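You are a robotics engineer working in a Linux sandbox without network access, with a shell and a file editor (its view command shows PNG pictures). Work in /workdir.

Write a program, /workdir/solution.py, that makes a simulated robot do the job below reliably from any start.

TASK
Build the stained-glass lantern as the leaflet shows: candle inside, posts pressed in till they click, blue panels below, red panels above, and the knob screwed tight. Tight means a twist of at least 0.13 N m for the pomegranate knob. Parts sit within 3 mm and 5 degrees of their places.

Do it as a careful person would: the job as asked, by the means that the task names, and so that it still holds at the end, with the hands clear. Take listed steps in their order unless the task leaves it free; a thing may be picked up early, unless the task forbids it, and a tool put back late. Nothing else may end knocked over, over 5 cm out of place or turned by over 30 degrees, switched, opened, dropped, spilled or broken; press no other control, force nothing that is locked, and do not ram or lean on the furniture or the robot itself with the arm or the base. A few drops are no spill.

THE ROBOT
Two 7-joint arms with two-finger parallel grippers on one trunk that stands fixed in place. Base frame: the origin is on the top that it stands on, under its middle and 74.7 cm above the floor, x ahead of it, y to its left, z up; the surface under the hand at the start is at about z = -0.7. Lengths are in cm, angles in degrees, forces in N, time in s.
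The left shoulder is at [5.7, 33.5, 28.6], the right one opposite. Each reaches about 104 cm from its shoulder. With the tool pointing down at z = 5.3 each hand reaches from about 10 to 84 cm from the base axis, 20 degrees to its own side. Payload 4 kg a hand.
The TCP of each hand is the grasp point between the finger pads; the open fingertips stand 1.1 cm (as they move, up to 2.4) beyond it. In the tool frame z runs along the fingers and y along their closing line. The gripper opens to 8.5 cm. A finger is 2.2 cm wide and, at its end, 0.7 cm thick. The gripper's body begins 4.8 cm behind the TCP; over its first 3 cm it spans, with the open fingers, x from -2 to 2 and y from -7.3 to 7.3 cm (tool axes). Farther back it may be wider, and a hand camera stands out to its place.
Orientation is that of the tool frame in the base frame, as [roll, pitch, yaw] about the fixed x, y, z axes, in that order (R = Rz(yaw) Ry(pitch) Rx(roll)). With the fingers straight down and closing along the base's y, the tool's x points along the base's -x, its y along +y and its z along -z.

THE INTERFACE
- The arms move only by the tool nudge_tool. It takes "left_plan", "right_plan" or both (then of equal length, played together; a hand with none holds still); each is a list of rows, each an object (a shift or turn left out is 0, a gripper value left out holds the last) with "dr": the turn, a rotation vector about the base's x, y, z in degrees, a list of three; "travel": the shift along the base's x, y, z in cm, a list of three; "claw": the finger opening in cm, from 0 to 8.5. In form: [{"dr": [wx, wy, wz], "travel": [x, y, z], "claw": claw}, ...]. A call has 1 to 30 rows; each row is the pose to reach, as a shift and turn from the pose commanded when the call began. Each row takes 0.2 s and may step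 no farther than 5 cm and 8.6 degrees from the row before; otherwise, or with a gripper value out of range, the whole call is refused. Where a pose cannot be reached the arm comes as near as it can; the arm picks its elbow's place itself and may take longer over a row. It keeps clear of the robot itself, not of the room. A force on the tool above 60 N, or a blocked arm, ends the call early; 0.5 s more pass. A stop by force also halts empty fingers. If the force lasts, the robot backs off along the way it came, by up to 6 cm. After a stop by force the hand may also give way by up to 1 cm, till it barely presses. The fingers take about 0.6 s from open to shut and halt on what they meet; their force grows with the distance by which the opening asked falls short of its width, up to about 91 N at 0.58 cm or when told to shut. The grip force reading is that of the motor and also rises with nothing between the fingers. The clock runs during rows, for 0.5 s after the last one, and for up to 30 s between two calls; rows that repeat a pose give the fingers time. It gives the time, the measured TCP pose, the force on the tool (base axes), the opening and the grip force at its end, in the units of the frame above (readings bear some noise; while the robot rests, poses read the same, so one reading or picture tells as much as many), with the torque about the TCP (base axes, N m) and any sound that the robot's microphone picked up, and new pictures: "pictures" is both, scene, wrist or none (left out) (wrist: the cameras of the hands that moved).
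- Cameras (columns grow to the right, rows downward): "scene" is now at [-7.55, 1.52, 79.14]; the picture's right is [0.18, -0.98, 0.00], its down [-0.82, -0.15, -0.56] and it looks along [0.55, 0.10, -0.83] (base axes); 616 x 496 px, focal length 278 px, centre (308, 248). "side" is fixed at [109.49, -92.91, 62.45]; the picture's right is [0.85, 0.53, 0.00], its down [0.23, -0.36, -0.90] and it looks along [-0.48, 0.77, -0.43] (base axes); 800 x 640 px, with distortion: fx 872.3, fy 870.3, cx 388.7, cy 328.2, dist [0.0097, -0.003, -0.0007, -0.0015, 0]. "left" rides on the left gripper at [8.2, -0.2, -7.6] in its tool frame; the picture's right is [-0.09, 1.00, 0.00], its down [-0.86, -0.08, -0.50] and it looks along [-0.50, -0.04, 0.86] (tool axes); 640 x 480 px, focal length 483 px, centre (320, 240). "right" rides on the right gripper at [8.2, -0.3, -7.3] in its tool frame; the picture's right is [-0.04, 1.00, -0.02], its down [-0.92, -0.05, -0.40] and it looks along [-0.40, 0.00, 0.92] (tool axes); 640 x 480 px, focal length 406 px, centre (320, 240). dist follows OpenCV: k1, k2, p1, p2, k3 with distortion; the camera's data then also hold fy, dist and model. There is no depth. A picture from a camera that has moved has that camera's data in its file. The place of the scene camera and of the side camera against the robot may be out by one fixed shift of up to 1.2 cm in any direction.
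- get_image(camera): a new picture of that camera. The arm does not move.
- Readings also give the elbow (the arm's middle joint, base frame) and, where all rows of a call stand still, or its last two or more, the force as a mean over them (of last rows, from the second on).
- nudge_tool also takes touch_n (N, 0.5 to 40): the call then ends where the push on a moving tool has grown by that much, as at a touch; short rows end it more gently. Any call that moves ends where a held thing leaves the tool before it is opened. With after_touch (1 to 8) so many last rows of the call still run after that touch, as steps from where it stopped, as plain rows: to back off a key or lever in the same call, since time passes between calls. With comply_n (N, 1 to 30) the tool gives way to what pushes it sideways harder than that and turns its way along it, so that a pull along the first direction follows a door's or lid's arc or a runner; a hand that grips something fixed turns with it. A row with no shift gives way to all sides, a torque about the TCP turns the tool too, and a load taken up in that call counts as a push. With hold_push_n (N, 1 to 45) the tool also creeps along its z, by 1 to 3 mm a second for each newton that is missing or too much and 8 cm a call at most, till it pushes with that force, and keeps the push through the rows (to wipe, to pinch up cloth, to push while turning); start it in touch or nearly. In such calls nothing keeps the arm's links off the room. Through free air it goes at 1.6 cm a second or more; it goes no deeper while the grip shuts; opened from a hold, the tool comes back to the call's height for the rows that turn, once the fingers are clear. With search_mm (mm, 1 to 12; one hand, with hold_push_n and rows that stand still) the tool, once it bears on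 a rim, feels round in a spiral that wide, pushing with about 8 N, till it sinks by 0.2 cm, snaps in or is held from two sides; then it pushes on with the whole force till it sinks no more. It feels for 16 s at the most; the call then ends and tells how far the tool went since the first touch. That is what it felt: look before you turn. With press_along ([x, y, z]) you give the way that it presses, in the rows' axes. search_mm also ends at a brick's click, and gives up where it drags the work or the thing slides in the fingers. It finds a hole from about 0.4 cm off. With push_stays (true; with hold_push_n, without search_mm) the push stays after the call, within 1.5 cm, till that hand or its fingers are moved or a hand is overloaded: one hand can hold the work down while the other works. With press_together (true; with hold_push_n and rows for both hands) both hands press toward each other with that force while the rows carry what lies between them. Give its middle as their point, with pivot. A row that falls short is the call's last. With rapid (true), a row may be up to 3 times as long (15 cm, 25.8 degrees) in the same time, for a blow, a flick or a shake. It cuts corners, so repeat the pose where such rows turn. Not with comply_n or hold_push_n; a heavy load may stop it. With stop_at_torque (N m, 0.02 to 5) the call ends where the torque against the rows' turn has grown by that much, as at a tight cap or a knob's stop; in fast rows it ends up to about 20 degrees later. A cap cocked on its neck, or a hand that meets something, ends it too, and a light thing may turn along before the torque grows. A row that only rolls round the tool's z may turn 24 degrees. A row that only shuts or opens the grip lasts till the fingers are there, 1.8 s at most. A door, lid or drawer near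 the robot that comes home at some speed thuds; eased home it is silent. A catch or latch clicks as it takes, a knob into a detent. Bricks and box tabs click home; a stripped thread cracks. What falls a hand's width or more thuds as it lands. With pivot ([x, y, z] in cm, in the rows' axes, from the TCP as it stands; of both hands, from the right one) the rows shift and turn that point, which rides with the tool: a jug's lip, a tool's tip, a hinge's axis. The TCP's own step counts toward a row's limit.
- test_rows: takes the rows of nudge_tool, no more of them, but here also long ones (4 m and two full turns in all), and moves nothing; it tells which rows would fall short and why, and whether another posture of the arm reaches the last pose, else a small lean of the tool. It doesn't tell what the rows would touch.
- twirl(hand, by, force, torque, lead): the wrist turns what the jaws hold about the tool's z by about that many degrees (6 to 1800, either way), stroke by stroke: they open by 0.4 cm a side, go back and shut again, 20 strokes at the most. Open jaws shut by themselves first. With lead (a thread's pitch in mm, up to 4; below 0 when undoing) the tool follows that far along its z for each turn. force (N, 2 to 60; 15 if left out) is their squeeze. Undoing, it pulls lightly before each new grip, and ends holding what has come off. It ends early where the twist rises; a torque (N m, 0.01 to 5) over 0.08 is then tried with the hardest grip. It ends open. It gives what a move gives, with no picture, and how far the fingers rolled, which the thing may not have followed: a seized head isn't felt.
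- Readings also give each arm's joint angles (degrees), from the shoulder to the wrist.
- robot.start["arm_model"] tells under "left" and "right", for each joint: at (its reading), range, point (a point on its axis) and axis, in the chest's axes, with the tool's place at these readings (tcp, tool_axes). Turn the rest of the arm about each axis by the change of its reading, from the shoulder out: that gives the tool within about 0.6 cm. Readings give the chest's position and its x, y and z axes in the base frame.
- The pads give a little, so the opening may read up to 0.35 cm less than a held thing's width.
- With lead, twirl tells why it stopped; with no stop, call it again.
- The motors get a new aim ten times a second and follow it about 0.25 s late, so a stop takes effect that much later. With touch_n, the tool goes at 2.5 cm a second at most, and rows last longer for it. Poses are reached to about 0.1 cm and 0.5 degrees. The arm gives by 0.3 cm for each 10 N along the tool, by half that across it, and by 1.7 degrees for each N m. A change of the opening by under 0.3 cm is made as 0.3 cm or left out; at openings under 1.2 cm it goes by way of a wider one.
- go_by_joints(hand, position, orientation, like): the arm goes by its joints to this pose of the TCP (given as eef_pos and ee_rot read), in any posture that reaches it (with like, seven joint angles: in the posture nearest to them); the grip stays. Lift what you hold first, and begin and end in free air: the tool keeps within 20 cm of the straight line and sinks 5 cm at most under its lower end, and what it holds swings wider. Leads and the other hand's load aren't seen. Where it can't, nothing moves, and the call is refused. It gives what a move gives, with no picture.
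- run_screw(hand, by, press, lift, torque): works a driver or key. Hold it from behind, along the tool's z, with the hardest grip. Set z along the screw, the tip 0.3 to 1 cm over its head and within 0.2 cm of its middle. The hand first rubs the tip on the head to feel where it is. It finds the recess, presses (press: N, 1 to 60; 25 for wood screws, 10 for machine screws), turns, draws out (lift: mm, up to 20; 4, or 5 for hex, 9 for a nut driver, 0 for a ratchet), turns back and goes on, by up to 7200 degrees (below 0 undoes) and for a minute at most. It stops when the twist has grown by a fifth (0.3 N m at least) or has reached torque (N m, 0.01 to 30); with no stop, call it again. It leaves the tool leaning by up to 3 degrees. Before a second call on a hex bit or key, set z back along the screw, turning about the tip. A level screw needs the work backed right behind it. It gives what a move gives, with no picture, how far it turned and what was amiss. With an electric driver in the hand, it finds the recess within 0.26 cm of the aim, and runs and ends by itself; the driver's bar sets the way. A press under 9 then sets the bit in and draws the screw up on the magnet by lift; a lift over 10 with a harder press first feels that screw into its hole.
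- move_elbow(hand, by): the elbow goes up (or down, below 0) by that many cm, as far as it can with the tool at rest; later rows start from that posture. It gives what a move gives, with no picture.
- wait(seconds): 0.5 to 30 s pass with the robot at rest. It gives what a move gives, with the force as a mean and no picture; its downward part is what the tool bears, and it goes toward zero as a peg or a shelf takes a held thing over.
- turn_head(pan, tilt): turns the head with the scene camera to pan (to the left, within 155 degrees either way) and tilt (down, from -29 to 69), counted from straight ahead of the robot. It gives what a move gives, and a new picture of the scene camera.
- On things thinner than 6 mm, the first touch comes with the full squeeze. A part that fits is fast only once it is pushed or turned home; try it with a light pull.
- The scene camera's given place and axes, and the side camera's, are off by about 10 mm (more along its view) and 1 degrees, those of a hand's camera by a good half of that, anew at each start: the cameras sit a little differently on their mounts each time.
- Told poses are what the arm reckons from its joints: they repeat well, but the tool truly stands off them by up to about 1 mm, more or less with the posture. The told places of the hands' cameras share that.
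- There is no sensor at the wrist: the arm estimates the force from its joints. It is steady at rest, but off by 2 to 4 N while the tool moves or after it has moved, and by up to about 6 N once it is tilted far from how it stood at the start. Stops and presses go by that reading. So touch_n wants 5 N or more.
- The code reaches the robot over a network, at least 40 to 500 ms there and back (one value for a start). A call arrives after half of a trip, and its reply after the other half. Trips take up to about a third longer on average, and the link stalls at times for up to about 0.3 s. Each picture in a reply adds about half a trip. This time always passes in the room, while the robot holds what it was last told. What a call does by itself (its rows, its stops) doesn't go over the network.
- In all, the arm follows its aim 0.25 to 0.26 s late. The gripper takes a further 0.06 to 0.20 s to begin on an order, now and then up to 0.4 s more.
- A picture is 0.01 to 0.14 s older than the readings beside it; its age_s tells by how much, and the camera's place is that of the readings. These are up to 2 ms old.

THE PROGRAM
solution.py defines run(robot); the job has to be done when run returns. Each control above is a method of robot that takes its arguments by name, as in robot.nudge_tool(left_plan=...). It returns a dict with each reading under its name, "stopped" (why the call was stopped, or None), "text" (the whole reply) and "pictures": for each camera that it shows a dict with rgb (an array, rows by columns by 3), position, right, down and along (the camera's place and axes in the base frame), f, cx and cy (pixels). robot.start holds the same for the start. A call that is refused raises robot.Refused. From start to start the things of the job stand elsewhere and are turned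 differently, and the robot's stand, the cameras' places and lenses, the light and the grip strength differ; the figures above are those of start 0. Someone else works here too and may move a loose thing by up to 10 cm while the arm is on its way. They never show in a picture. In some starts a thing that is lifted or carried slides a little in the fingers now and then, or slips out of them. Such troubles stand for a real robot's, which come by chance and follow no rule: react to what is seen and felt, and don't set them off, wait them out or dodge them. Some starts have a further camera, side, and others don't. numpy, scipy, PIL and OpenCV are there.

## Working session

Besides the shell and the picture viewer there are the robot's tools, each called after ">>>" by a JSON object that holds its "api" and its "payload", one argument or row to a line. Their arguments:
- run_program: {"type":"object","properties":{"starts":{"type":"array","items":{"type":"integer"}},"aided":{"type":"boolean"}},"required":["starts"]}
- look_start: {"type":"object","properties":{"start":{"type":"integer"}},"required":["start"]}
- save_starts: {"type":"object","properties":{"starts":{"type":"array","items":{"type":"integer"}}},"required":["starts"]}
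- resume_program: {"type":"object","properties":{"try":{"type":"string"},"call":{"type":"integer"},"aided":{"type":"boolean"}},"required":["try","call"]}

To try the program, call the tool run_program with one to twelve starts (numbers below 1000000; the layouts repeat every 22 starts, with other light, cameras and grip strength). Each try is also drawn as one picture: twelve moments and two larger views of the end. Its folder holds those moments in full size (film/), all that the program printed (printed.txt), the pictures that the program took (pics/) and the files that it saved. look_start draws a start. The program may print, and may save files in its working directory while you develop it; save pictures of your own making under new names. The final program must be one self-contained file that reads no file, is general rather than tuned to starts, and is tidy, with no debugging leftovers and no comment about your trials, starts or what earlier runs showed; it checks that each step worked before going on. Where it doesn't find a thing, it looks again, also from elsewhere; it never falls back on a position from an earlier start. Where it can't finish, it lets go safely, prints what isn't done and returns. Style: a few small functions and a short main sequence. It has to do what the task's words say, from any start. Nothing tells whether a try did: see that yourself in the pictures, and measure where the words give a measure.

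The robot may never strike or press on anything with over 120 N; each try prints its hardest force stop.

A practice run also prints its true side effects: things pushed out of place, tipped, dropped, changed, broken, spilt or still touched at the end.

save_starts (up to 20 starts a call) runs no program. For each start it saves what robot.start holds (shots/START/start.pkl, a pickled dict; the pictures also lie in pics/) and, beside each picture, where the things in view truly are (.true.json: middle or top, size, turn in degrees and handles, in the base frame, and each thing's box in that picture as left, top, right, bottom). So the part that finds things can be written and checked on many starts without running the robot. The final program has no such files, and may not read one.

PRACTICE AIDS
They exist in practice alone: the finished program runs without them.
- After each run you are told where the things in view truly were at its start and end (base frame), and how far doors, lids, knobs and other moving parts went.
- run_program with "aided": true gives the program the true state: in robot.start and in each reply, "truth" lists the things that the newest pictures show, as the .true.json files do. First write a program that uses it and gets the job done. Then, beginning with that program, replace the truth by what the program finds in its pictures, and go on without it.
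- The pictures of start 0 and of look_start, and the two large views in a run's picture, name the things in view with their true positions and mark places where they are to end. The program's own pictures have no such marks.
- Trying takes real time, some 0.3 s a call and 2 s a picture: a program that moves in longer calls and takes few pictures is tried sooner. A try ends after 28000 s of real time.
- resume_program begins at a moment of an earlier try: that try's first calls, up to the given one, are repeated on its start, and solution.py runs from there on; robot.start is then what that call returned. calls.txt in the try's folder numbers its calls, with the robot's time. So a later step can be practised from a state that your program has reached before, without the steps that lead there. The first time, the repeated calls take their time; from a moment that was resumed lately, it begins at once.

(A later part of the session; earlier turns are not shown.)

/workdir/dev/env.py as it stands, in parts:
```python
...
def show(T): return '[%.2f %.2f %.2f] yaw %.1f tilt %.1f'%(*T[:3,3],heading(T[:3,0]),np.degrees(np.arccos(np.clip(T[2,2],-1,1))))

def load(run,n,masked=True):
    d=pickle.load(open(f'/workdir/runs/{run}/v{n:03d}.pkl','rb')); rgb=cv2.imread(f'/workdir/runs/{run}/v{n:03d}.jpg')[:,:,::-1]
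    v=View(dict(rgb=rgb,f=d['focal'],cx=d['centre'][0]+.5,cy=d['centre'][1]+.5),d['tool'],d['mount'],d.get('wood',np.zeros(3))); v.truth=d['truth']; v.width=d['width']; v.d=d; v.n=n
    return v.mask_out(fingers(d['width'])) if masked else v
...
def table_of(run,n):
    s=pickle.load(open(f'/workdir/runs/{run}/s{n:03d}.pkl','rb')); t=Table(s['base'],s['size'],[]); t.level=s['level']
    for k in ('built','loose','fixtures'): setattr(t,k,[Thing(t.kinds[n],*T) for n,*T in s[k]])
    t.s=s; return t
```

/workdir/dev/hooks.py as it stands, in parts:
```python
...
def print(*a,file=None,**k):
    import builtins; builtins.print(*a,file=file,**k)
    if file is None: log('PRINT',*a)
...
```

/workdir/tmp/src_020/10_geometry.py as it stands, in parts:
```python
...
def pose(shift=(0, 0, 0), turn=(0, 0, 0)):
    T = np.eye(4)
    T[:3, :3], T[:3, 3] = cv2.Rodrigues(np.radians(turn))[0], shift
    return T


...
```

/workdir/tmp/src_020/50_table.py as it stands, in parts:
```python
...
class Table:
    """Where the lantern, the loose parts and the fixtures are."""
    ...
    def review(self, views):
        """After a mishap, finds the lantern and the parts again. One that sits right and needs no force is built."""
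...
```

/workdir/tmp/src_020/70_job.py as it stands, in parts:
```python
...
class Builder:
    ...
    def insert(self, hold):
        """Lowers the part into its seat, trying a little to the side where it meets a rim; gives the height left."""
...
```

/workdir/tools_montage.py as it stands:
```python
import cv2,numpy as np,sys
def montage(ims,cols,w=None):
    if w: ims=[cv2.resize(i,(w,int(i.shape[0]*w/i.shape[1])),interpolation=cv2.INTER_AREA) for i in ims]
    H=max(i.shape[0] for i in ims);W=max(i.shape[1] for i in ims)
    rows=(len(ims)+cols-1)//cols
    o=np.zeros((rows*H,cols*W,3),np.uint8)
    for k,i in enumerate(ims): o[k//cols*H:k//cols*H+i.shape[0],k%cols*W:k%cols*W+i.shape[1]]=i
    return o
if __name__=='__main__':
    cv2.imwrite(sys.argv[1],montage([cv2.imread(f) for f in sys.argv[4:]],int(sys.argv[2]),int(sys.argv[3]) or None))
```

```bash
cd /workdir && grep -E "plan|PRINT|TROUBLE|review|stock|TORQUE" runs/020_start30/log.txt | sed 's/review \[[0-9, ]*\]/review/' | cut -c1-260 | grep -v "TROUBLE in \(advance\|carry\)" | head -80
```

```text
 72  184 stock 21 5 base [53.75 5.62 -0.68] y84.5 t0.0 size 1.025
 79  220   plan left base RELAY grasp [0.00 4.15 3.84] y180.0 t0.0 open 6.8 from [53.75 5.62 -0.68] y84.4 t0.0 to [44.00 8.00 -0.68] y84.4 t0.0
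 91  248   plan left candle SEAT grasp [-0.31 0.00 5.00] y180.0 t10.0 open 5.5 from [30.56 24.89 -0.68] y153.9 t0.0 to [44.00 8.00 0.62] y144.4 t0.0
115  296   plan left post SEAT grasp [0.00 0.00 15.59] y180.0 t0.0 open 3.9 from [42.04 44.71 0.06] y-174.6 t0.0 to [48.71 2.42 0.91] y174.4 t0.0
137  343   plan left post SEAT grasp [0.00 0.00 15.59] y180.0 t0.0 open 3.9 from [44.96 24.55 0.06] y-171.2 t0.0 to [49.66 12.50 0.91] y174.3 t0.0
160  393   plan left post SEAT grasp [0.00 0.00 15.59] y180.0 t0.0 open 3.9 from [44.02 31.24 0.06] y98.2 t0.0 to [38.67 3.47 0.91] y174.3 t0.0
182  438   plan left post SEAT grasp [0.00 0.00 15.59] y180.0 t0.0 open 3.9 from [42.68 35.46 0.06] y-165.7 t0.0 to [39.82 13.58 0.91] y173.8 t0.0
220  513   plan right blue panel SEAT grasp [0.00 0.00 4.53] y180.0 t0.0 open 2.5 from [63.45 -25.79 3.44] y-86.1 t0.0 to [44.88 13.03 5.57] y173.9 t0.0
243  568   plan right blue panel SEAT grasp [0.00 0.00 4.53] y180.0 t0.0 open 2.5 from [47.25 -26.89 3.44] y-86.1 t0.0 to [49.24 7.49 5.57] y-96.3 t0.0
265  620   plan right blue panel SEAT grasp [0.00 0.00 4.53] y180.0 t0.0 open 2.5 from [52.66 -26.54 3.44] y-86.0 t0.0 to [39.23 8.61 5.57] y-96.2 t0.0
272  633 PRINT Looking again: a part slipped from the right hand
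312  755   review missing {} base [44.26 8.09 -0.68] y83.7 t0.0 [('blue panel', '[38.94 6.96 13.17] y85.1 t0.0')]
319  793   plan left blue panel SEAT grasp [0.00 0.00 4.53] y180.0 t0.0 open 2.5 from [38.84 6.99 12.45] y87.1 t0.1 to [43.71 3.08 5.57] y173.7 t0.0
324  802 PRINT Looking again: the hand missed the blue panel
364  924   review missing {} base [44.28 8.07 -0.68] y83.8 t0.0 [('blue panel', '[63.37 -24.67 4.42] y93.6 t0.0')]
369  958   plan right blue panel SEAT grasp [0.00 0.00 4.53] y180.0 t0.0 open 2.5 from [55.99 -25.97 3.44] y-92.9 t0.0 to [39.27 8.61 5.57] y-96.2 t0.0
392 1014   TROUBLE in inspect the blue panel is not where it was
392 1014 PRINT Looking again: the blue panel is not where it was
431 1133   review missing {} base [44.27 8.07 -0.68] y83.7 t0.0 [('blue panel', '[52.28 -28.53 3.44] y94.0 t0.0')]
438 1172   plan right blue panel SEAT grasp [0.00 0.00 4.53] y180.0 t0.0 open 2.5 from [52.25 -28.46 3.44] y-86.1 t0.0 to [43.71 3.06 5.57] y173.7 t0.0
460 1228   plan right rail SEAT grasp [0.00 0.00 2.03] y180.0 t0.0 open 3.2 from [41.36 -32.57 0.64] y-173.8 t0.0 to [44.80 13.07 9.54] y173.7 t0.0
481 1278   plan right rail SEAT grasp [0.00 0.00 2.03] y180.0 t0.0 open 3.2 from [36.12 -9.94 0.64] y-127.9 t0.0 to [49.26 7.51 9.54] y-96.4 t0.0
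503 1332   plan left rail SEAT grasp [-0.49 0.00 2.10] y180.0 t10.0 open 3.2 from [16.87 -20.77 -0.10] y54.9 t0.0 to [39.22 8.59 9.54] y83.8 t0.0
525 1387   plan right rail RELAY grasp [-0.94 0.00 2.05] y180.0 t30.0 open 3.2 from [16.94 -30.08 -0.10] y-166.8 t0.0 to [30.00 -40.00 -0.10] y180.0 t0.0
537 1415   plan right rail SEAT grasp [0.49 0.00 2.10] y180.0 t10.0 open 3.2 from [29.96 -40.04 -0.10] y179.9 t0.0 to [43.76 3.08 9.54] y173.8 t0.0
558 1468   plan right red panel SEAT grasp [0.00 0.00 4.02] y180.0 t0.0 open 2.5 from [49.46 -14.97 3.44] y-97.1 t0.0 to [44.79 13.07 13.49] y173.7 t0.0
579 1520   plan right red panel SEAT grasp [0.00 0.00 4.02] y180.0 t0.0 open 1.3 from [60.30 -14.49 3.44] y-73.3 t0.0 to [49.25 7.50 13.49] y-96.4 t0.0
601 1572   plan right red panel SEAT grasp [0.00 0.00 4.02] y180.0 t0.0 open 2.5 from [43.99 -13.62 3.44] y-74.5 t0.0 to [39.23 8.59 13.49] y-96.3 t0.0
622 1626   plan right red panel SEAT grasp [0.00 0.00 4.02] y180.0 t0.0 open 2.5 from [56.96 -13.11 3.44] y-86.4 t0.0 to [43.68 3.02 13.49] y173.6 t0.0
644 1679   plan left frame SEAT grasp [0.00 5.07 2.58] y-0.0 t0.0 open 4.4 from [57.03 29.65 0.06] y36.5 t0.0 to [44.24 8.07 16.92] y-6.3 t0.0
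665 1721   plan left roof SEAT grasp [0.00 0.00 6.15] y-135.0 t0.0 open 4.3 from [51.06 47.10 0.06] y174.2 t0.0 to [44.25 8.06 17.54] y83.7 t0.0
686 1772   plan left knob RELAY grasp [-0.32 0.00 2.71] y180.0 t10.0 open 4.7 from [26.80 42.06 -0.68] y-154.4 t0.0 to [34.00 40.00 0.06] y180.0 t0.0
698 1799   plan left knob SEAT grasp [0.00 0.00 2.64] y180.0 t0.0 open 4.7 from [34.06 39.97 0.06] y179.0 t0.0 to [44.31 8.02 22.46] y143.7 t0.0
728 2382   TORQUE 0.06
733 2430   TORQUE 0.00
738 2480   TORQUE 0.05
743 2530   TORQUE 0.04
748 2587   TORQUE 0.09
750 2590 PRINT Looking again: the knob did not come tight
755 2609 PRINT Looking again: the left arm could not get to [48. 15. 20.]
795 2763   review missing {'knob': 1} base [45.30 10.91 -0.68] y56.1 t0.0 
822 2871   review missing {} base [45.29 10.92 -0.68] y56.1 t0.0 
827 2904   plan right knob RELAY grasp [1.82 0.00 1.37] y180.0 t90.0 open 4.7 from [30.28 -18.21 1.40] y-33.9 t62.2 to [38.00 -16.00 1.42] y-75.0 t90.0
842 2949   plan right knob RELAY grasp [-1.58 0.00 2.21] y180.0 t60.0 open 4.7 from [37.95 -16.01 1.55] y-29.4 t83.6 to [38.00 -16.00 1.42] y78.4 t90.0
854 2979   plan right knob RELAY grasp [-1.58 0.00 2.21] y180.0 t60.0 open 4.7 from [38.00 -16.02 1.54] y-26.9 t83.9 to [38.00 -16.00 1.42] y78.4 t90.0
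866 3008   plan right knob RELAY grasp [-1.58 0.00 2.21] y180.0 t60.0 open 4.7 from [37.95 -15.94 1.54] y-30.6 t83.9 to [38.00 -16.00 1.42] y78.4 t90.0
878 3037   plan right knob RELAY grasp [-1.58 0.00 2.21] y180.0 t60.0 open 4.7 from [37.99 -15.86 1.56] y-27.1 t83.2 to [38.00 -16.00 1.42] y78.4 t90.0
890 3067   plan right knob RELAY grasp [-1.58 0.00 2.21] y180.0 t60.0 open 4.7 from [37.99 -16.01 1.56] y-29.4 t82.8 to [38.00 -16.00 1.42] y78.4 t90.0
902 3098   plan right knob RELAY grasp [-1.58 0.00 2.21] y180.0 t60.0 open 4.7 from [38.01 -15.92 1.56] y-29.2 t83.0 to [38.00 -16.00 1.42] y78.4 t90.0
914 3129   plan right knob RELAY grasp [-1.58 0.00 2.21] y180.0 t60.0 open 4.7 from [37.97 -16.07 1.54] y-16.6 t84.2 to [38.00 -16.00 1.42] y78.4 t90.0
926 3159   plan right knob RELAY grasp [-1.58 0.00 2.21] y180.0 t60.0 open 4.7 from [38.03 -15.93 1.54] y-19.8 t84.1 to [38.00 -16.00 1.42] y78.4 t90.0
938 3189   plan right knob RELAY grasp [-1.58 0.00 2.21] y180.0 t60.0 open 4.7 from [38.02 -15.94 1.57] y-29.4 t82.8 to [38.00 -16.00 1.42] y78.4 t90.0
950 3219   plan right knob RELAY grasp [-1.58 0.00 2.21] y180.0 t60.0 open 4.7 from [38.03 -15.95 1.56] y-26.0 t83.1 to [38.00 -16.00 1.42] y78.4 t90.0
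962 3248   plan right knob RELAY grasp [-1.58 0.00 2.21] y180.0 t60.0 open 4.7 from [38.03 -15.90 1.56] y-33.7 t83.3 to [38.00 -16.00 1.42] y78.4 t90.0
974 3277   plan right knob RELAY grasp [-1.58 0.00 2.21] y180.0 t60.0 open 4.7 from [38.05 -16.02 1.57] y-33.2 t82.4 to [38.00 -16.00 1.42] y78.4 t90.0
986 3307   plan right knob RELAY grasp [-1.58 0.00 2.21] y180.0 t60.0 open 4.7 from [38.07 -16.01 1.57] y-19.0 t82.5 to [38.00 -16.00 1.42] y78.4 t90.0
998 3336   plan right knob RELAY grasp [-1.58 0.00 2.21] y180.0 t60.0 open 4.7 from [38.13 -15.94 1.55] y-24.4 t83.5 to [38.00 -16.00 1.42] y78.4 t90.0
1010 3365   plan right knob RELAY grasp [-1.58 0.00 2.21] y180.0 t60.0 open 4.7 from [37.97 -15.94 1.54] y-28.9 t84.0 to [38.00 -16.00 1.42] y78.4 t90.0
1022 3394   plan right knob RELAY grasp [-1.58 0.00 2.21] y180.0 t60.0 open 4.7 from [38.06 -15.91 1.58] y-28.2 t82.0 to [38.00 -16.00 1.42] y78.4 t90.0
1034 3424   plan right knob RELAY grasp [-1.58 0.00 2.21] y180.0 t60.0 open 4.7 from [37.97 -15.97 1.55] y-22.1 t83.5 to [38.00 -16.00 1.42] y78.4 t90.0
1046 3453   plan right knob RELAY grasp [-1.58 0.00 2.21] y180.0 t60.0 open 4.7 from [38.12 -16.02 1.56] y-24.0 t83.1 to [38.00 -16.00 1.42] y78.4 t90.0
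1058 3483   plan right knob RELAY grasp [-1.58 0.00 2.21] y180.0 t60.0 open 4.7 from [38.06 -15.86 1.57] y-19.1 t82.8 to [38.00 -16.00 1.42] y78.4 t90.0
1070 3514   plan right knob RELAY grasp [-1.58 0.00 2.21] y180.0 t60.0 open 4.7 from [38.22 -15.88 1.56] y-21.8 t83.0 to [38.00 -16.00 1.42] y78.4 t90.0
1082 3544   plan right knob RELAY grasp [-1.58 0.00 2.21] y180.0 t60.0 open 4.7 from [38.12 -15.98 1.55] y-17.9 t83.5 to [38.00 -16.00 1.42] y78.4 t90.0
1094 3575   plan right knob RELAY grasp [-1.58 0.00 2.21] y180.0 t60.0 open 4.7 from [38.09 -15.96 1.60] y-26.6 t81.3 to [38.00 -16.00 1.42] y78.4 t90.0
1106 3605   plan right knob RELAY grasp [-1.58 0.00 2.21] y180.0 t60.0 open 4.7 from [38.03 -15.90 1.60] y-17.6 t81.1 to [38.00 -16.00 1.42] y78.4 t90.0
1118 3635   plan right knob RELAY grasp [-1.58 0.00 2.21] y180.0 t60.0 open 4.7 from [37.87 -16.58 1.56] y-26.6 t83.2 to [38.00 -16.00 1.42] y78.4 t90.0
1130 3666   plan right knob RELAY grasp [-1.58 0.00 2.21] y180.0 t60.0 open 4.7 from [37.99 -15.99 1.55] y-24.5 t83.5 to [38.00 -16.00 1.42] y78.4 t90.0
1142 3695   plan right knob RELAY grasp [-1.58 0.00 2.21] y180.0 t60.0 open 4.7 from [38.09 -15.86 1.56] y-32.3 t83.1 to [38.00 -16.00 1.42] y78.4 t90.0
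1154 3724   plan right knob RELAY grasp [-1.58 0.00 2.21] y180.0 t60.0 open 4.7 from [38.00 -15.98 1.56] y-28.1 t83.2 to [38.00 -16.00 1.42] y78.4 t90.0
1166 3752   plan right knob RELAY grasp [-1.58 0.00 2.21] y180.0 t60.0 open 4.7 from [38.11 -16.00 1.56] y-28.6 t82.9 to [38.00 -16.00 1.42] y78.4 t90.0
1178 3780   plan right knob RELAY grasp [-1.58 0.00 2.21] y180.0 t60.0 open 4.7 from [38.06 -15.97 1.58] y-28.4 t82.3 to [38.00 -16.00 1.42] y78.4 t90.0
1190 3807   plan right knob RELAY grasp [-1.58 0.00 2.21] y180.0 t60.0 open 4.7 from [38.02 -15.98 1.57] y-24.7 t82.7 to [38.00 -16.00 1.42] y78.4 t90.0
1202 3834   plan right knob RELAY grasp [-1.58 0.00 2.21] y180.0 t60.0 open 4.7 from [38.05 -15.92 1.56] y-28.7 t83.3 to [38.00 -16.00 1.42] y78.4 t90.0
1211 3855 PRINT Not done: knob
1211 3855 PRINT calls 1211 wall 3855
```

View /workdir/runs/020_start30/film.png

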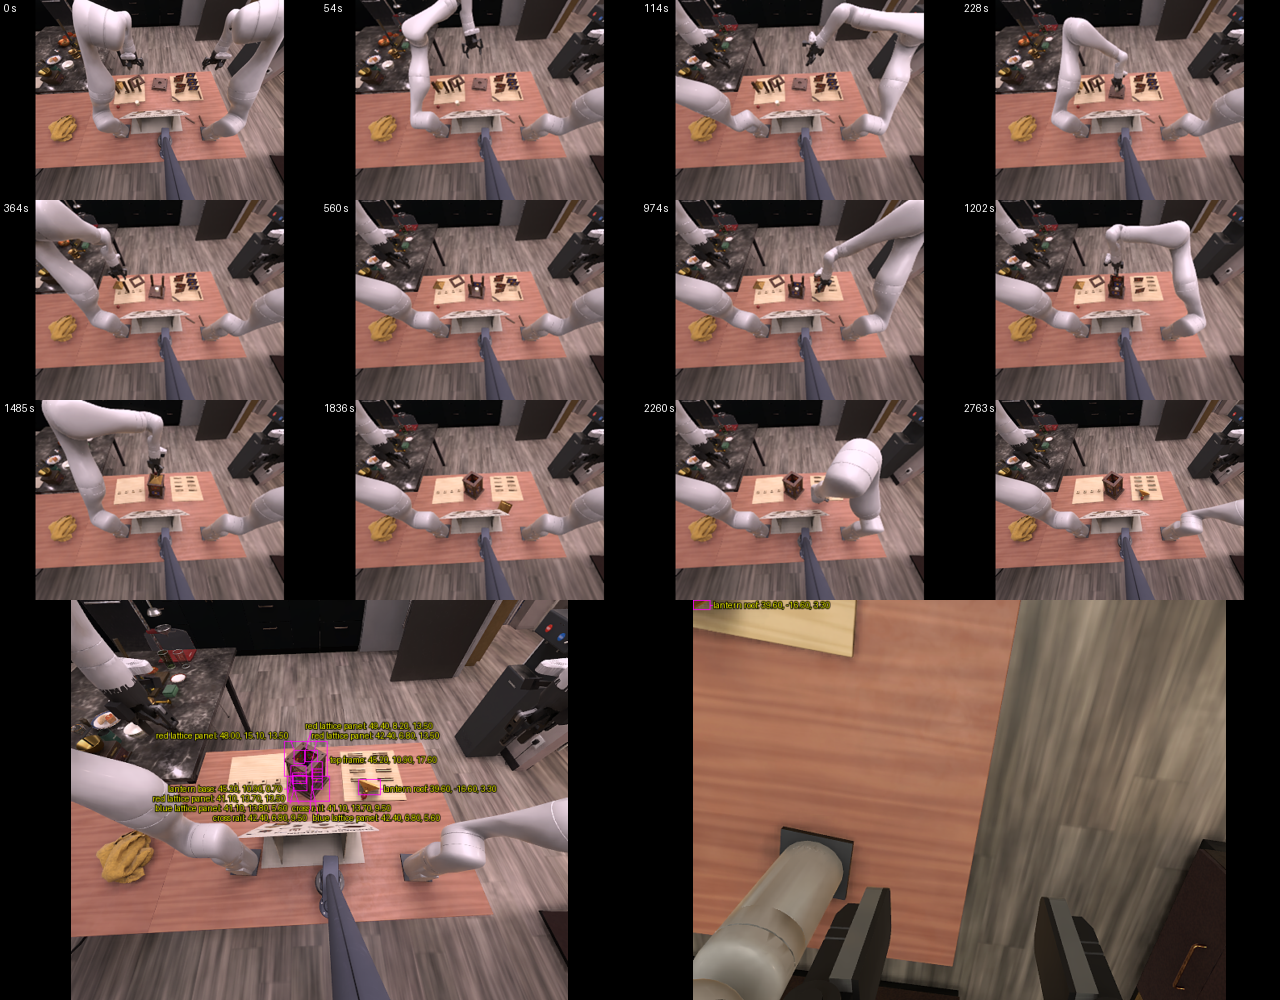

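```bash
cd /workdir && awk '$1>=698 && $1<=756' runs/020_start30/log.txt | sed "s/{'hand': 'left', 'by': 360, 'force': 15, 'lead': 1.25, 'torque': 0.15}//" | cut -c1-300; echo; awk '$1>=265 && $1<=325' runs/020_start30/log.txt | sed 's/review \[[0-9, ]*\]/review/'| cut -c1-250
```

```text
698 1799   fit inspect 0.58 d[-0.06  0.03  0.  ] r[-0. -0. -1.] [0.57 0.57 0.57]
698 1799   plan left knob SEAT grasp [0.00 0.00 2.64] y180.0 t0.0 open 4.7 from [34.06 39.97 0.06] y179.0 t0.0 to [44.31 8.02 22.46] y143.7 t0.0
700 1804     l  {'touch_n': 7} [34.12, 39.98, 2.67] F [-0.1, 0.1, -0.9] w 4.73 0.1 
701 1805     l  {} [34.11, 39.98, 2.67] F [-0.2, 0.2, -0.9] w 2.71 31.8 
707 1818   fit sight 0.56 d[-0.03 -0.   -0.02] r[ 0. -0.  0.] [0.52 0.09 0.07]
707 1818   fit sight 0.55 d[-0.02 -0.    0.  ] r[ 0. -0. -0.] [0.55 0.55 0.55]
709 1826     l  {'touch_n': 6} [44.41, 7.93, 25.99] F [0.2, -0.1, -0.1] w 2.71 31.7 stopped in row 11: touch
709 1826    left [ 0.04 -0.03  0.94] of 2.0
710 1894     l twirl  [44.39, 8.2, 25.93] F [1.5, -0.7, -0.8] w 4.13 0.0 fingers rolled: 360.0 / strokes: 3
712 1962     l twirl  [44.25, 8.16, 25.77] F [1.5, 0.1, -1.0] w 4.13 0.1 fingers rolled: 360.0 / strokes: 3
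714 2032     l twirl  [44.35, 8.2, 25.61] F [-0.3, -0.5, -0.5] w 4.13 0.0 fingers rolled: 360.0 / strokes: 3
716 2103     l twirl  [44.33, 8.17, 25.59] F [-0.4, -0.7, -0.9] w 4.13 0.2 fingers rolled: 360.0 / strokes: 3
718 2175     l twirl  [44.29, 8.2, 25.29] F [-0.5, -0.7, -0.7] w 4.13 0.1 fingers rolled: 360.0 / strokes: 3
720 2246     l twirl  [44.43, 8.14, 25.35] F [-0.3, 0.0, -0.2] w 4.13 0.0 fingers rolled: 360.0 / strokes: 3
722 2318     l twirl  [44.47, 8.08, 25.11] F [0.6, -0.2, -0.4] w 4.13 0.0 fingers rolled: 360.0 / strokes: 3
724 2354     l twirl  [44.32, 8.0, 25.1] F [0.1, -1.2, -1.1] w 4.13 0.1 fingers rolled: 11.0 / strokes: 2 / stopped: the twist at the wrist rose to the torque asked for
726 2359     l  {} [44.41, 7.92, 25.13] F [0.9, -0.2, -0.9] w 2.71 31.6 
727 2379     l  {'stop_at_torque': 0.26, 'hold_push_n': 10} [44.49, 7.96, 25.08] F [-0.3, -0.9, -0.8] w 2.71 32.1 stopped in row 15: the torque grew by the amount asked; the commanded pose is now the measured one
728 2382     l  {} [44.5, 7.96, 25.08] F [-0.7, -1.3, -1.3] w 4.01 0.1 
728 2382   TORQUE 0.06
729 2414     l twirl  [44.57, 7.95, 25.05] F [-1.0, -0.9, -0.6] w 4.13 0.0 fingers rolled: 2.0 / strokes: 2 / stopped: the twist at the wrist rose to the torque asked for
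731 2419     l  {} [44.34, 7.95, 25.11] F [-0.4, -0.2, -0.6] w 2.76 31.5 
732 2428     l  {'stop_at_torque': 0.26, 'hold_push_n': 10} [44.39, 7.96, 25.1] F [-0.6, 0.3, 0.5] w 2.76 31.8 stopped in row 7: the torque grew by the amount asked; the commanded pose is now the measured one
733 2430     l  {} [44.39, 7.96, 25.1] F [-0.3, -0.2, 0.0] w 4.03 0.1 
733 2430   TORQUE 0.00
734 2462     l twirl  [44.39, 7.94, 25.11] F [-0.7, -0.9, -0.3] w 4.13 0.1 fingers rolled: 2.0 / strokes: 2 / stopped: the twist at the wrist rose to the torque asked for
736 2466     l  {} [44.4, 7.97, 25.13] F [0.0, -1.2, -1.2] w 2.71 31.5 
737 2478     l  {'stop_at_torque': 0.26, 'hold_push_n': 10} [44.41, 7.97, 25.13] F [-0.8, -1.1, -0.8] w 2.71 31.5 stopped in row 9: the torque grew by the amount asked; the commanded pose is now the measured one
738 2480     l  {} [44.41, 7.97, 25.12] F [-0.6, -1.3, -1.2] w 4.01 0.1 
738 2480   TORQUE 0.05
739 2511     l twirl  [44.41, 7.93, 25.15] F [-0.9, -0.3, -1.3] w 4.13 0.1 fingers rolled: 2.0 / strokes: 2 / stopped: the twist at the wrist rose to the torque asked for
741 2515     l  {} [44.37, 7.96, 25.11] F [-0.1, -0.9, -1.4] w 2.76 31.3 
742 2528     l  {'stop_at_torque': 0.26, 'hold_push_n': 10} [44.41, 7.96, 25.11] F [-0.7, 0.0, -1.1] w 2.76 31.8 stopped in row 8: the torque grew by the amount asked; the commanded pose is now the measured one
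743 2530     l  {} [44.41, 7.96, 25.1] F [-0.3, -0.6, -1.6] w 4.01 0.2 
743 2530   TORQUE 0.04
744 2559     l twirl  [44.39, 7.93, 25.13] F [-0.4, -0.5, -1.4] w 4.13 0.1 fingers rolled: 2.0 / strokes: 2 / stopped: the twist at the wrist rose to the torque asked for
746 2563     l  {} [44.42, 7.95, 25.1] F [-0.1, -1.3, -1.3] w 2.71 31.9 
747 2585     l  {'stop_at_torque': 0.26, 'hold_push_n': 10} [44.43, 8.0, 25.05] F [-0.4, -0.6, -0.5] w 2.76 31.6 stopped in row 18: the torque grew by the amount asked; the commanded pose is now the measured one
748 2587     l  {} [44.43, 8.0, 25.04] F [-0.5, -0.4, -0.9] w 4.01 0.0 
748 2587   TORQUE 0.09
749 2588     l  {} [44.43, 8.01, 25.04] F [-0.6, -0.4, -0.9] w 4.73 0.1 
750 2590   TROUBLE in carry_out the knob did not come tight
750 2590   TROUBLE in advance the knob did not come tight
750 2590 PRINT Looking again: the knob did not come tight
755 2609     l  {} [48.07, 10.46, 24.83] F [-0.8, -1.2, -1.8] w 8.52 0.0 stops so far: 1 / stopped in row 19: the arm was blocked (hand on something outside); the commanded pose is now the measured one
755 2609 PRINT Looking again: the left arm could not get to [48. 15. 20.]
756 2630     l  {} [41.82, -2.43, 18.57] F [-0.2, -0.6, 0.0] w 8.52 0.0 heard: thud / stops so far: 1

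265  619   fit inspect 0.81 d[ 0.03 -0.    0.03] r[-0.  0.  0.] [0.81 0.8  0.8 ]
265  620   plan right blue panel SEAT grasp [0.00 0.00 4.53] y180.0 t0.0 open 2.5 from [52.66 -26.54 3.44] y-86.0 t0.0 to [39.23 8.61 5.57] y-96.2 t0.0
267  625     r  {'touch_n': 7} [52.57, -26.53, 7.91] F [-1.2, 1.6, 0.8] w 2.47 0.0 
268  627     r  {} [52.57, -26.53, 7.92] F [-1.0, 1.7, 1.1] w 0.48 29.0 
270  631     r  {} [52.61, -26.53, 24.08] F [0.5, -0.2, 1.0] w 0.0 25.4 stopped in row 4: the held thing left the tool; the commanded pose is now the measured one
271  632     r  {} [52.62, -26.51, 24.07] F [0.4, 0.1, 1.2] w 2.47 0.1 
272  633   TROUBLE in carry_out a part slipped from the right hand
272  633   TROUBLE in advance a part slipped from the right hand
272  633 PRINT Looking again: a part slipped from the right hand
288  663     r go_by_joints {'hand': 'right', 'position': [34.0, -50.0, 40.0], 'orientation': [180.0, 0.0, 10.000000000000002], 'like': [-32, 1, 0, 89, 0, 90, 42]} [34.02, -50.03, 40.02] F [0.0, 0.9, 0.2] w 8.52 0.0 
312  755   review missing {} base [44.26 8.09 -0.68] y83.7 t0.0 [('blue panel', '[38.94 6.96 13.17] y85.1 t0.0')]
312  755 ADVANCE blue panel [-2  1 30 88 -1 91 42] [  0 -17 -60 104   6  75 -64]
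315  785     r go_by_joints {'hand': 'right', 'position': [34.0, -50.0, 40.0], 'orientation': [180.0, 0.0, 10.000000000000002], 'like': [-32, 1, 0, 89, 0, 90, 42]} [34.03, -50.02, 39.99] F [-0.3, 0.9, -0.9] w 8.52 0.1 
319  792   fit inspect 0.45 d[ 0.02  0.1  -0.72] r[-0. -0.  2.] [0.44 0.43 0.41]
319  793   plan left blue panel SEAT grasp [0.00 0.00 4.53] y180.0 t0.0 open 2.5 from [38.84 6.99 12.45] y87.1 t0.1 to [43.71 3.08 5.57] y173.7 t0.0
321  799     l  {'touch_n': 7} [38.81, 6.98, 16.96] F [0.0, -0.5, -0.3] w 2.47 0.0 
322  800     l  {} [38.82, 6.97, 16.96] F [0.0, -0.5, -0.4] w 0.0 25.2 
323  801     l  {} [38.81, 6.94, 16.93] F [0.3, -0.3, -0.2] w 2.47 0.0 
324  802   TROUBLE in carry_out the hand missed the blue panel
324  802   TROUBLE in advance the hand missed the blue panel
324  802 PRINT Looking again: the hand missed the blue panel
```

```bash
cd /workdir && tail -42 runs/015_start36/log.txt | cut -c1-260; tail -30 runs/015_start36/printed.txt | cut -c1-200
```

```text
633  218     l twirl {'hand': 'left', 'by': 360, 'force': 15, 'lead': 1.25, 'torque': 0.2} [54.13, -1.69, 25.08] F [0.9, -0.4, 0.7] w 3.91 0.0 fingers rolled: 360.0 / strokes: 4
633  218 {'stopped': None, 'time_s': 1236.1, 'fingers rolled': 360.0, 'strokes': 4, 'pictures': {}} [-0.03, 0.14, 0.07]
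637  293     l twirl {'hand': 'left', 'by': 360, 'force': 15, 'lead': 1.25, 'torque': 0.2} [54.03, -1.66, 24.79] F [1.0, 1.0, -1.2] w 3.91 0.1 fingers rolled: 360.0 / strokes: 4
637  293 {'stopped': None, 'time_s': 1269.8, 'fingers rolled': 360.0, 'strokes': 4, 'pictures': {}} [-0.26, 0.06, -0.02]
641  368     l twirl {'hand': 'left', 'by': 360, 'force': 15, 'lead': 1.25, 'torque': 0.2} [54.09, -1.68, 24.76] F [1.8, -0.2, -0.5] w 3.91 0.1 fingers rolled: 360.0 / strokes: 4
641  368 {'stopped': None, 'time_s': 1303.5, 'fingers rolled': 360.0, 'strokes': 4, 'pictures': {}} [-0.14, 0.1, -0.01]
645  437     l twirl {'hand': 'left', 'by': 360, 'force': 15, 'lead': 1.25, 'torque': 0.2} [54.06, -1.65, 24.61] F [2.2, -0.6, 0.8] w 3.91 0.0 fingers rolled: 360.0 / strokes: 4
645  437 {'stopped': None, 'time_s': 1337.2, 'fingers rolled': 360.0, 'strokes': 4, 'pictures': {}} [-0.02, 0.31, 0.01]
649  503     l twirl {'hand': 'left', 'by': 360, 'force': 15, 'lead': 1.25, 'torque': 0.2} [54.01, -1.75, 24.42] F [0.5, -0.7, -0.1] w 3.91 0.1 fingers rolled: 360.0 / strokes: 4
649  503 {'stopped': None, 'time_s': 1370.9, 'fingers rolled': 360.0, 'strokes': 4, 'pictures': {}} [0.05, -0.04, 0.15]
653  563     l twirl {'hand': 'left', 'by': 360, 'force': 15, 'lead': 1.25, 'torque': 0.2} [54.05, -1.6, 24.37] F [1.4, -0.1, 0.2] w 3.91 0.1 fingers rolled: 251.0 / strokes: 4 / stopped: the twist at the wrist rose to the torque asked for
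653  563 {'stopped': 'the twist at the wrist rose to the torque asked for', 'time_s': 1400.9, 'fingers rolled': 251.0, 'strokes': 4, 'pictures': {}} [-0.1, 0.04, 0.09]
657  586     l twirl {'hand': 'left', 'by': 90, 'force': 15, 'lead': 1.25, 'torque': 0.2} [54.15, -1.79, 24.28] F [0.9, -0.5, 0.3] w 3.91 0.2 fingers rolled: 2.0 / strokes: 2 / stopped: the twist at the wrist rose to the torque asked for
657  586 {'stopped': 'the twist at the wrist rose to the torque asked for', 'time_s': 1414.6, 'fingers rolled': 2.0, 'strokes': 2, 'pictures': {}} [0.02, -0.05, 0.1]
660  588 [-0.05, 0.12, 0.12]
661  590     l  {} [54.17, -1.71, 24.27] F [0.9, -0.9, 0.7] w 2.64 43.0 
662  593     l  {} [54.17, -1.71, 24.27] F [0.9, -0.3, 1.0] w 2.64 42.6 
662  593 [-0.02, 0.19, 0.18] [179.8, -0.3, -48.0]
663  596     l  {} [54.18, -1.71, 24.27] F [1.4, -0.3, 1.0] w 2.64 42.8 
663  596 [-0.01, 0.3, 0.17] [179.8, -0.3, -48.5]
664  598     l  {} [54.18, -1.7, 24.27] F [2.4, 0.2, 1.0] w 2.64 42.8 
664  598 [-0.09, 0.34, 0.15] [179.8, -0.3, -49.2]
665  601     l  {} [54.17, -1.71, 24.27] F [1.9, 0.6, 0.6] w 2.64 42.8 
665  601 [-0.2, 0.27, 0.2] [179.8, -0.3, -49.6]
667  604     l  {} [54.16, -1.71, 24.27] F [1.4, 1.0, 0.4] w 2.64 42.7 
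667  604 [-0.36, 0.19, 0.28] [179.8, -0.3, -50.0]
668  607     l  {} [54.14, -1.72, 24.27] F [1.7, 0.7, 0.4] w 2.64 43.2 
668  607 [-0.31, 0.29, 0.49] [179.8, -0.3, -50.5]
669  610     l  {} [54.15, -1.72, 24.27] F [2.4, 0.5, 0.3] w 2.64 42.4 
669  610 [-0.26, 0.4, 0.48] [179.8, -0.3, -50.9]
670  612     l  {} [54.15, -1.72, 24.26] F [2.4, 0.5, -0.5] w 2.64 43.3 
670  612 [-0.24, 0.39, 0.42] [179.8, -0.3, -51.7]
672  615     l  {} [54.15, -1.72, 24.26] F [2.6, 1.0, -0.7] w 4.53 0.1 
672  615 [-0.21, 0.37, 0.05]
674  616 PRINT calls 674 wall 616
calls 674 wall 616
```

```bash
cd /workdir && export OMP_NUM_THREADS=1 OPENBLAS_NUM_THREADS=1; cat > tmp/b.py <<'E'
import sys; sys.path.insert(0,'dev')
from env import *
R='020_start30'
v=load(R,707); print([x for x in v.truth if 'roof' in x['name'] or 'knob' in x['name']])
print(sorted(glob.glob(f'runs/{R}/s[23]*')))
t=table_of(R,260); t.loose=[p for p in t.loose if norm(p.pose[:2,3]-[52.6,-26.5])>1]
_j=Table.refit; L=[]
def j(t,g,v):
    o=_j(t,g,v); L.append((g,*o)); return o
Table.refit=j
V=[load(R,n) for n in range(273,313) if os.path.exists(f'runs/{R}/v{n:03d}.pkl')]
print([x for x in V[0].truth if 'blue' in x['name']])
old=list(t.loose); t.review(V)
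for i,(g,p,s) in enumerate(L):
    if 'blue' in p.kind.name and s>.45 and g not in old: print(i,show(g.pose),show(p.pose),'%.2f'%s,p in t.loose)
E
python tmp/b.py
```

```text
[{'name': 'lantern roof', 'centre': [44.3, 7.9, 20.6], 'size': [9.9, 9.9, 6.3], 'yaw': -96.0, 'tilt': 0, 'foot_top_z': [17.4, 23.7]}]
['runs/020_start30/s215.pkl', 'runs/020_start30/s239.pkl', 'runs/020_start30/s261.pkl', 'runs/020_start30/s312.pkl', 'runs/020_start30/s364.pkl', 'runs/020_start30/s388.pkl']Traceback (most recent call last):
  File "/workdir/tmp/b.py", line 6, in <module>
    t=table_of(R,260); t.loose=[p for p in t.loose if norm(p.pose[:2,3]-[52.6,-26.5])>1]
  File "/workdir/dev/env.py", line 32, in table_of
    s=pickle.load(open(f'/workdir/runs/{run}/s{n:03d}.pkl','rb')); t=Table(s['base'],s['size'],[]); t.level=s['level']
                  ~~~~^^^^^^^^^^^^^^^^^^^^^^^^^^^^^^^^^^^^^^^^^^
FileNotFoundError: [Errno 2] No such file or directory: '/workdir/runs/020_start30/s260.pkl'
```

```bash
cd /workdir && export OMP_NUM_THREADS=1 OPENBLAS_NUM_THREADS=1; sed -i 's/R,260/R,261/' tmp/b.py; python tmp/b.py | cut -c1-700
```

```text
[{'name': 'lantern roof', 'centre': [44.3, 7.9, 20.6], 'size': [9.9, 9.9, 6.3], 'yaw': -96.0, 'tilt': 0, 'foot_top_z': [17.4, 23.7]}]
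['runs/020_start30/s215.pkl', 'runs/020_start30/s239.pkl', 'runs/020_start30/s261.pkl', 'runs/020_start30/s312.pkl', 'runs/020_start30/s364.pkl', 'runs/020_start30/s388.pkl']
[{'name': 'blue lattice panel', 'centre': [49.2, 7.5, 5.6], 'size': [8.9, 0.5, 6.8], 'yaw': 84.0, 'tilt': 0, 'foot_top_z': [2.2, 9.0]}, {'name': 'blue lattice panel', 'centre': [44.7, 13.1, 5.6], 'size': [8.9, 0.5, 6.8], 'yaw': 174.0, 'tilt': 0, 'foot_top_z': [2.2, 9.0]}, {'name': 'blue lattice panel', 'centre': [52.5, -28.5, 3.4], 'size': [8.9, 0.5, 6.8], 'yaw': 94.0, 'tilt': 5, 'foot_top_z': [0.0, 6.8]}, {'name': 'blue lattice panel', 'centre': [56.0, -26.0, 3.4], 'size': [8.9, 0.5, 6.8], 'yaw': 87.0, 'tilt': 0, 'foot_top_z': [0.0, 6.8]}]
45 [52.21 -28.40 3.44] yaw 93.1 tilt 0.0 [52.27 -28.44 3.44] yaw 94.0 tilt 0.0 0.52 False
93 [52.27 -28.44 3.44] yaw 94.0 tilt 0.0 [52.27 -28.44 3.44] yaw 94.0 tilt 0.0 0.52 False
94 [52.22 -27.74 3.44] yaw 94.0 tilt 0.0 [52.19 -27.63 3.44] yaw 93.8 tilt 0.0 0.50 False
95 [52.17 -27.04 3.44] yaw 94.0 tilt 0.0 [52.17 -27.13 3.44] yaw 93.8 tilt 0.0 0.48 False
101 [52.97 -28.39 3.51] yaw 94.0 tilt 12.0 [52.85 -28.40 3.41] yaw 93.9 tilt 10.8 0.51 False
106 [38.74 5.93 13.17] yaw 81.7 tilt 0.0 [38.78 6.05 13.17] yaw 82.2 tilt 0.0 0.48 False
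108 [38.94 7.32 13.17] yaw 81.7 tilt 0.0 [38.99 7.65 13.17] yaw 79.7 tilt 0.0 0.49 False
109 [39.04 8.01 13.17] yaw 81.7 tilt 0.0 [39.10 8.44 13.17] yaw 81.7 tilt 0.0 0.49 False
136 [12.99 -34.51 3.51] yaw 89.9 tilt 12.0 [12.76 -34.27 2.86] yaw 89.1 tilt 13.6 0.47 False
139 [39.09 6.71 15.17] yaw 83.3 tilt 0.0 [39.18 6.95 15.17] yaw 81.9 tilt 0.0 0.45 False
140 [39.17 7.41 15.17] yaw 83.3 tilt 0.0 [39.23 7.54 15.17] yaw 83.2 tilt 0.0 0.47 False
193 [12.57 -32.03 4.76] yaw 89.9 tilt 25.0 [12.02 -32.26 3.74] yaw 91.0 tilt 26.5 0.46 False
214 [52.27 -28.44 3.44] yaw 94.0 tilt 0.0 [52.27 -28.44 3.44] yaw 94.0 tilt 0.0 0.52 False
215 [52.22 -27.74 3.44] yaw 94.0 tilt 0.0 [52.19 -27.63 3.44] yaw 93.8 tilt 0.0 0.50 False
216 [52.17 -27.04 3.44] yaw 94.0 tilt 0.0 [52.17 -27.14 3.44] yaw 93.8 tilt 0.0 0.48 False
222 [52.97 -28.39 3.51] yaw 94.0 tilt 12.0 [52.85 -28.40 3.41] yaw 93.9 tilt 10.8 0.51 False
228 [38.87 6.96 13.17] yaw 79.7 tilt 0.0 [38.89 6.77 13.17] yaw 77.5 tilt 0.0 0.49 False
229 [38.99 7.65 13.17] yaw 79.7 tilt 0.0 [39.02 7.65 13.17] yaw 80.1 tilt 0.0 0.48 False
230 [39.12 8.33 13.17] yaw 79.7 tilt 0.0 [39.11 8.44 13.17] yaw 81.8 tilt 0.0 0.48 False
242 [38.78 6.05 13.17] yaw 82.2 tilt 0.0 [38.78 6.05 13.17] yaw 82.2 tilt 0.1 0.48 False
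243 [38.87 6.74 13.17] yaw 82.2 tilt 0.0 [38.94 6.97 13.17] yaw 85.1 tilt 0.1 0.57 True
244 [38.97 7.44 13.17] yaw 82.2 tilt 0.0 [39.01 7.65 13.17] yaw 80.0 tilt 0.0 0.48 False
245 [39.06 8.13 13.17] yaw 82.2 tilt 0.0 [39.10 8.44 13.17] yaw 81.7 tilt 0.0 0.49 False
256 [39.14 6.84 15.17] yaw 83.2 tilt 0.0 [39.18 6.95 15.17] yaw 81.9 tilt 0.0 0.46 False
274 [12.76 -34.27 2.86] yaw 89.1 tilt 13.6 [12.68 -34.23 2.91] yaw 88.9 tilt 13.6 0.48 False
275 [12.77 -33.57 2.89] yaw 89.1 tilt 13.6 [12.60 -33.58 2.67] yaw 90.1 tilt 13.6 0.46 False
285 [52.26 -28.65 3.44] yaw 93.7 tilt 0.0 [52.27 -28.44 3.44] yaw 94.0 tilt 0.0 0.52 False
286 [52.21 -27.96 3.44] yaw 93.7 tilt 0.0 [52.23 -28.09 3.44] yaw 93.9 tilt 0.0 0.48 False
287 [52.17 -27.26 3.44] yaw 93.7 tilt 0.0 [52.18 -27.37 3.44] yaw 93.9 tilt 0.0 0.50 False
```

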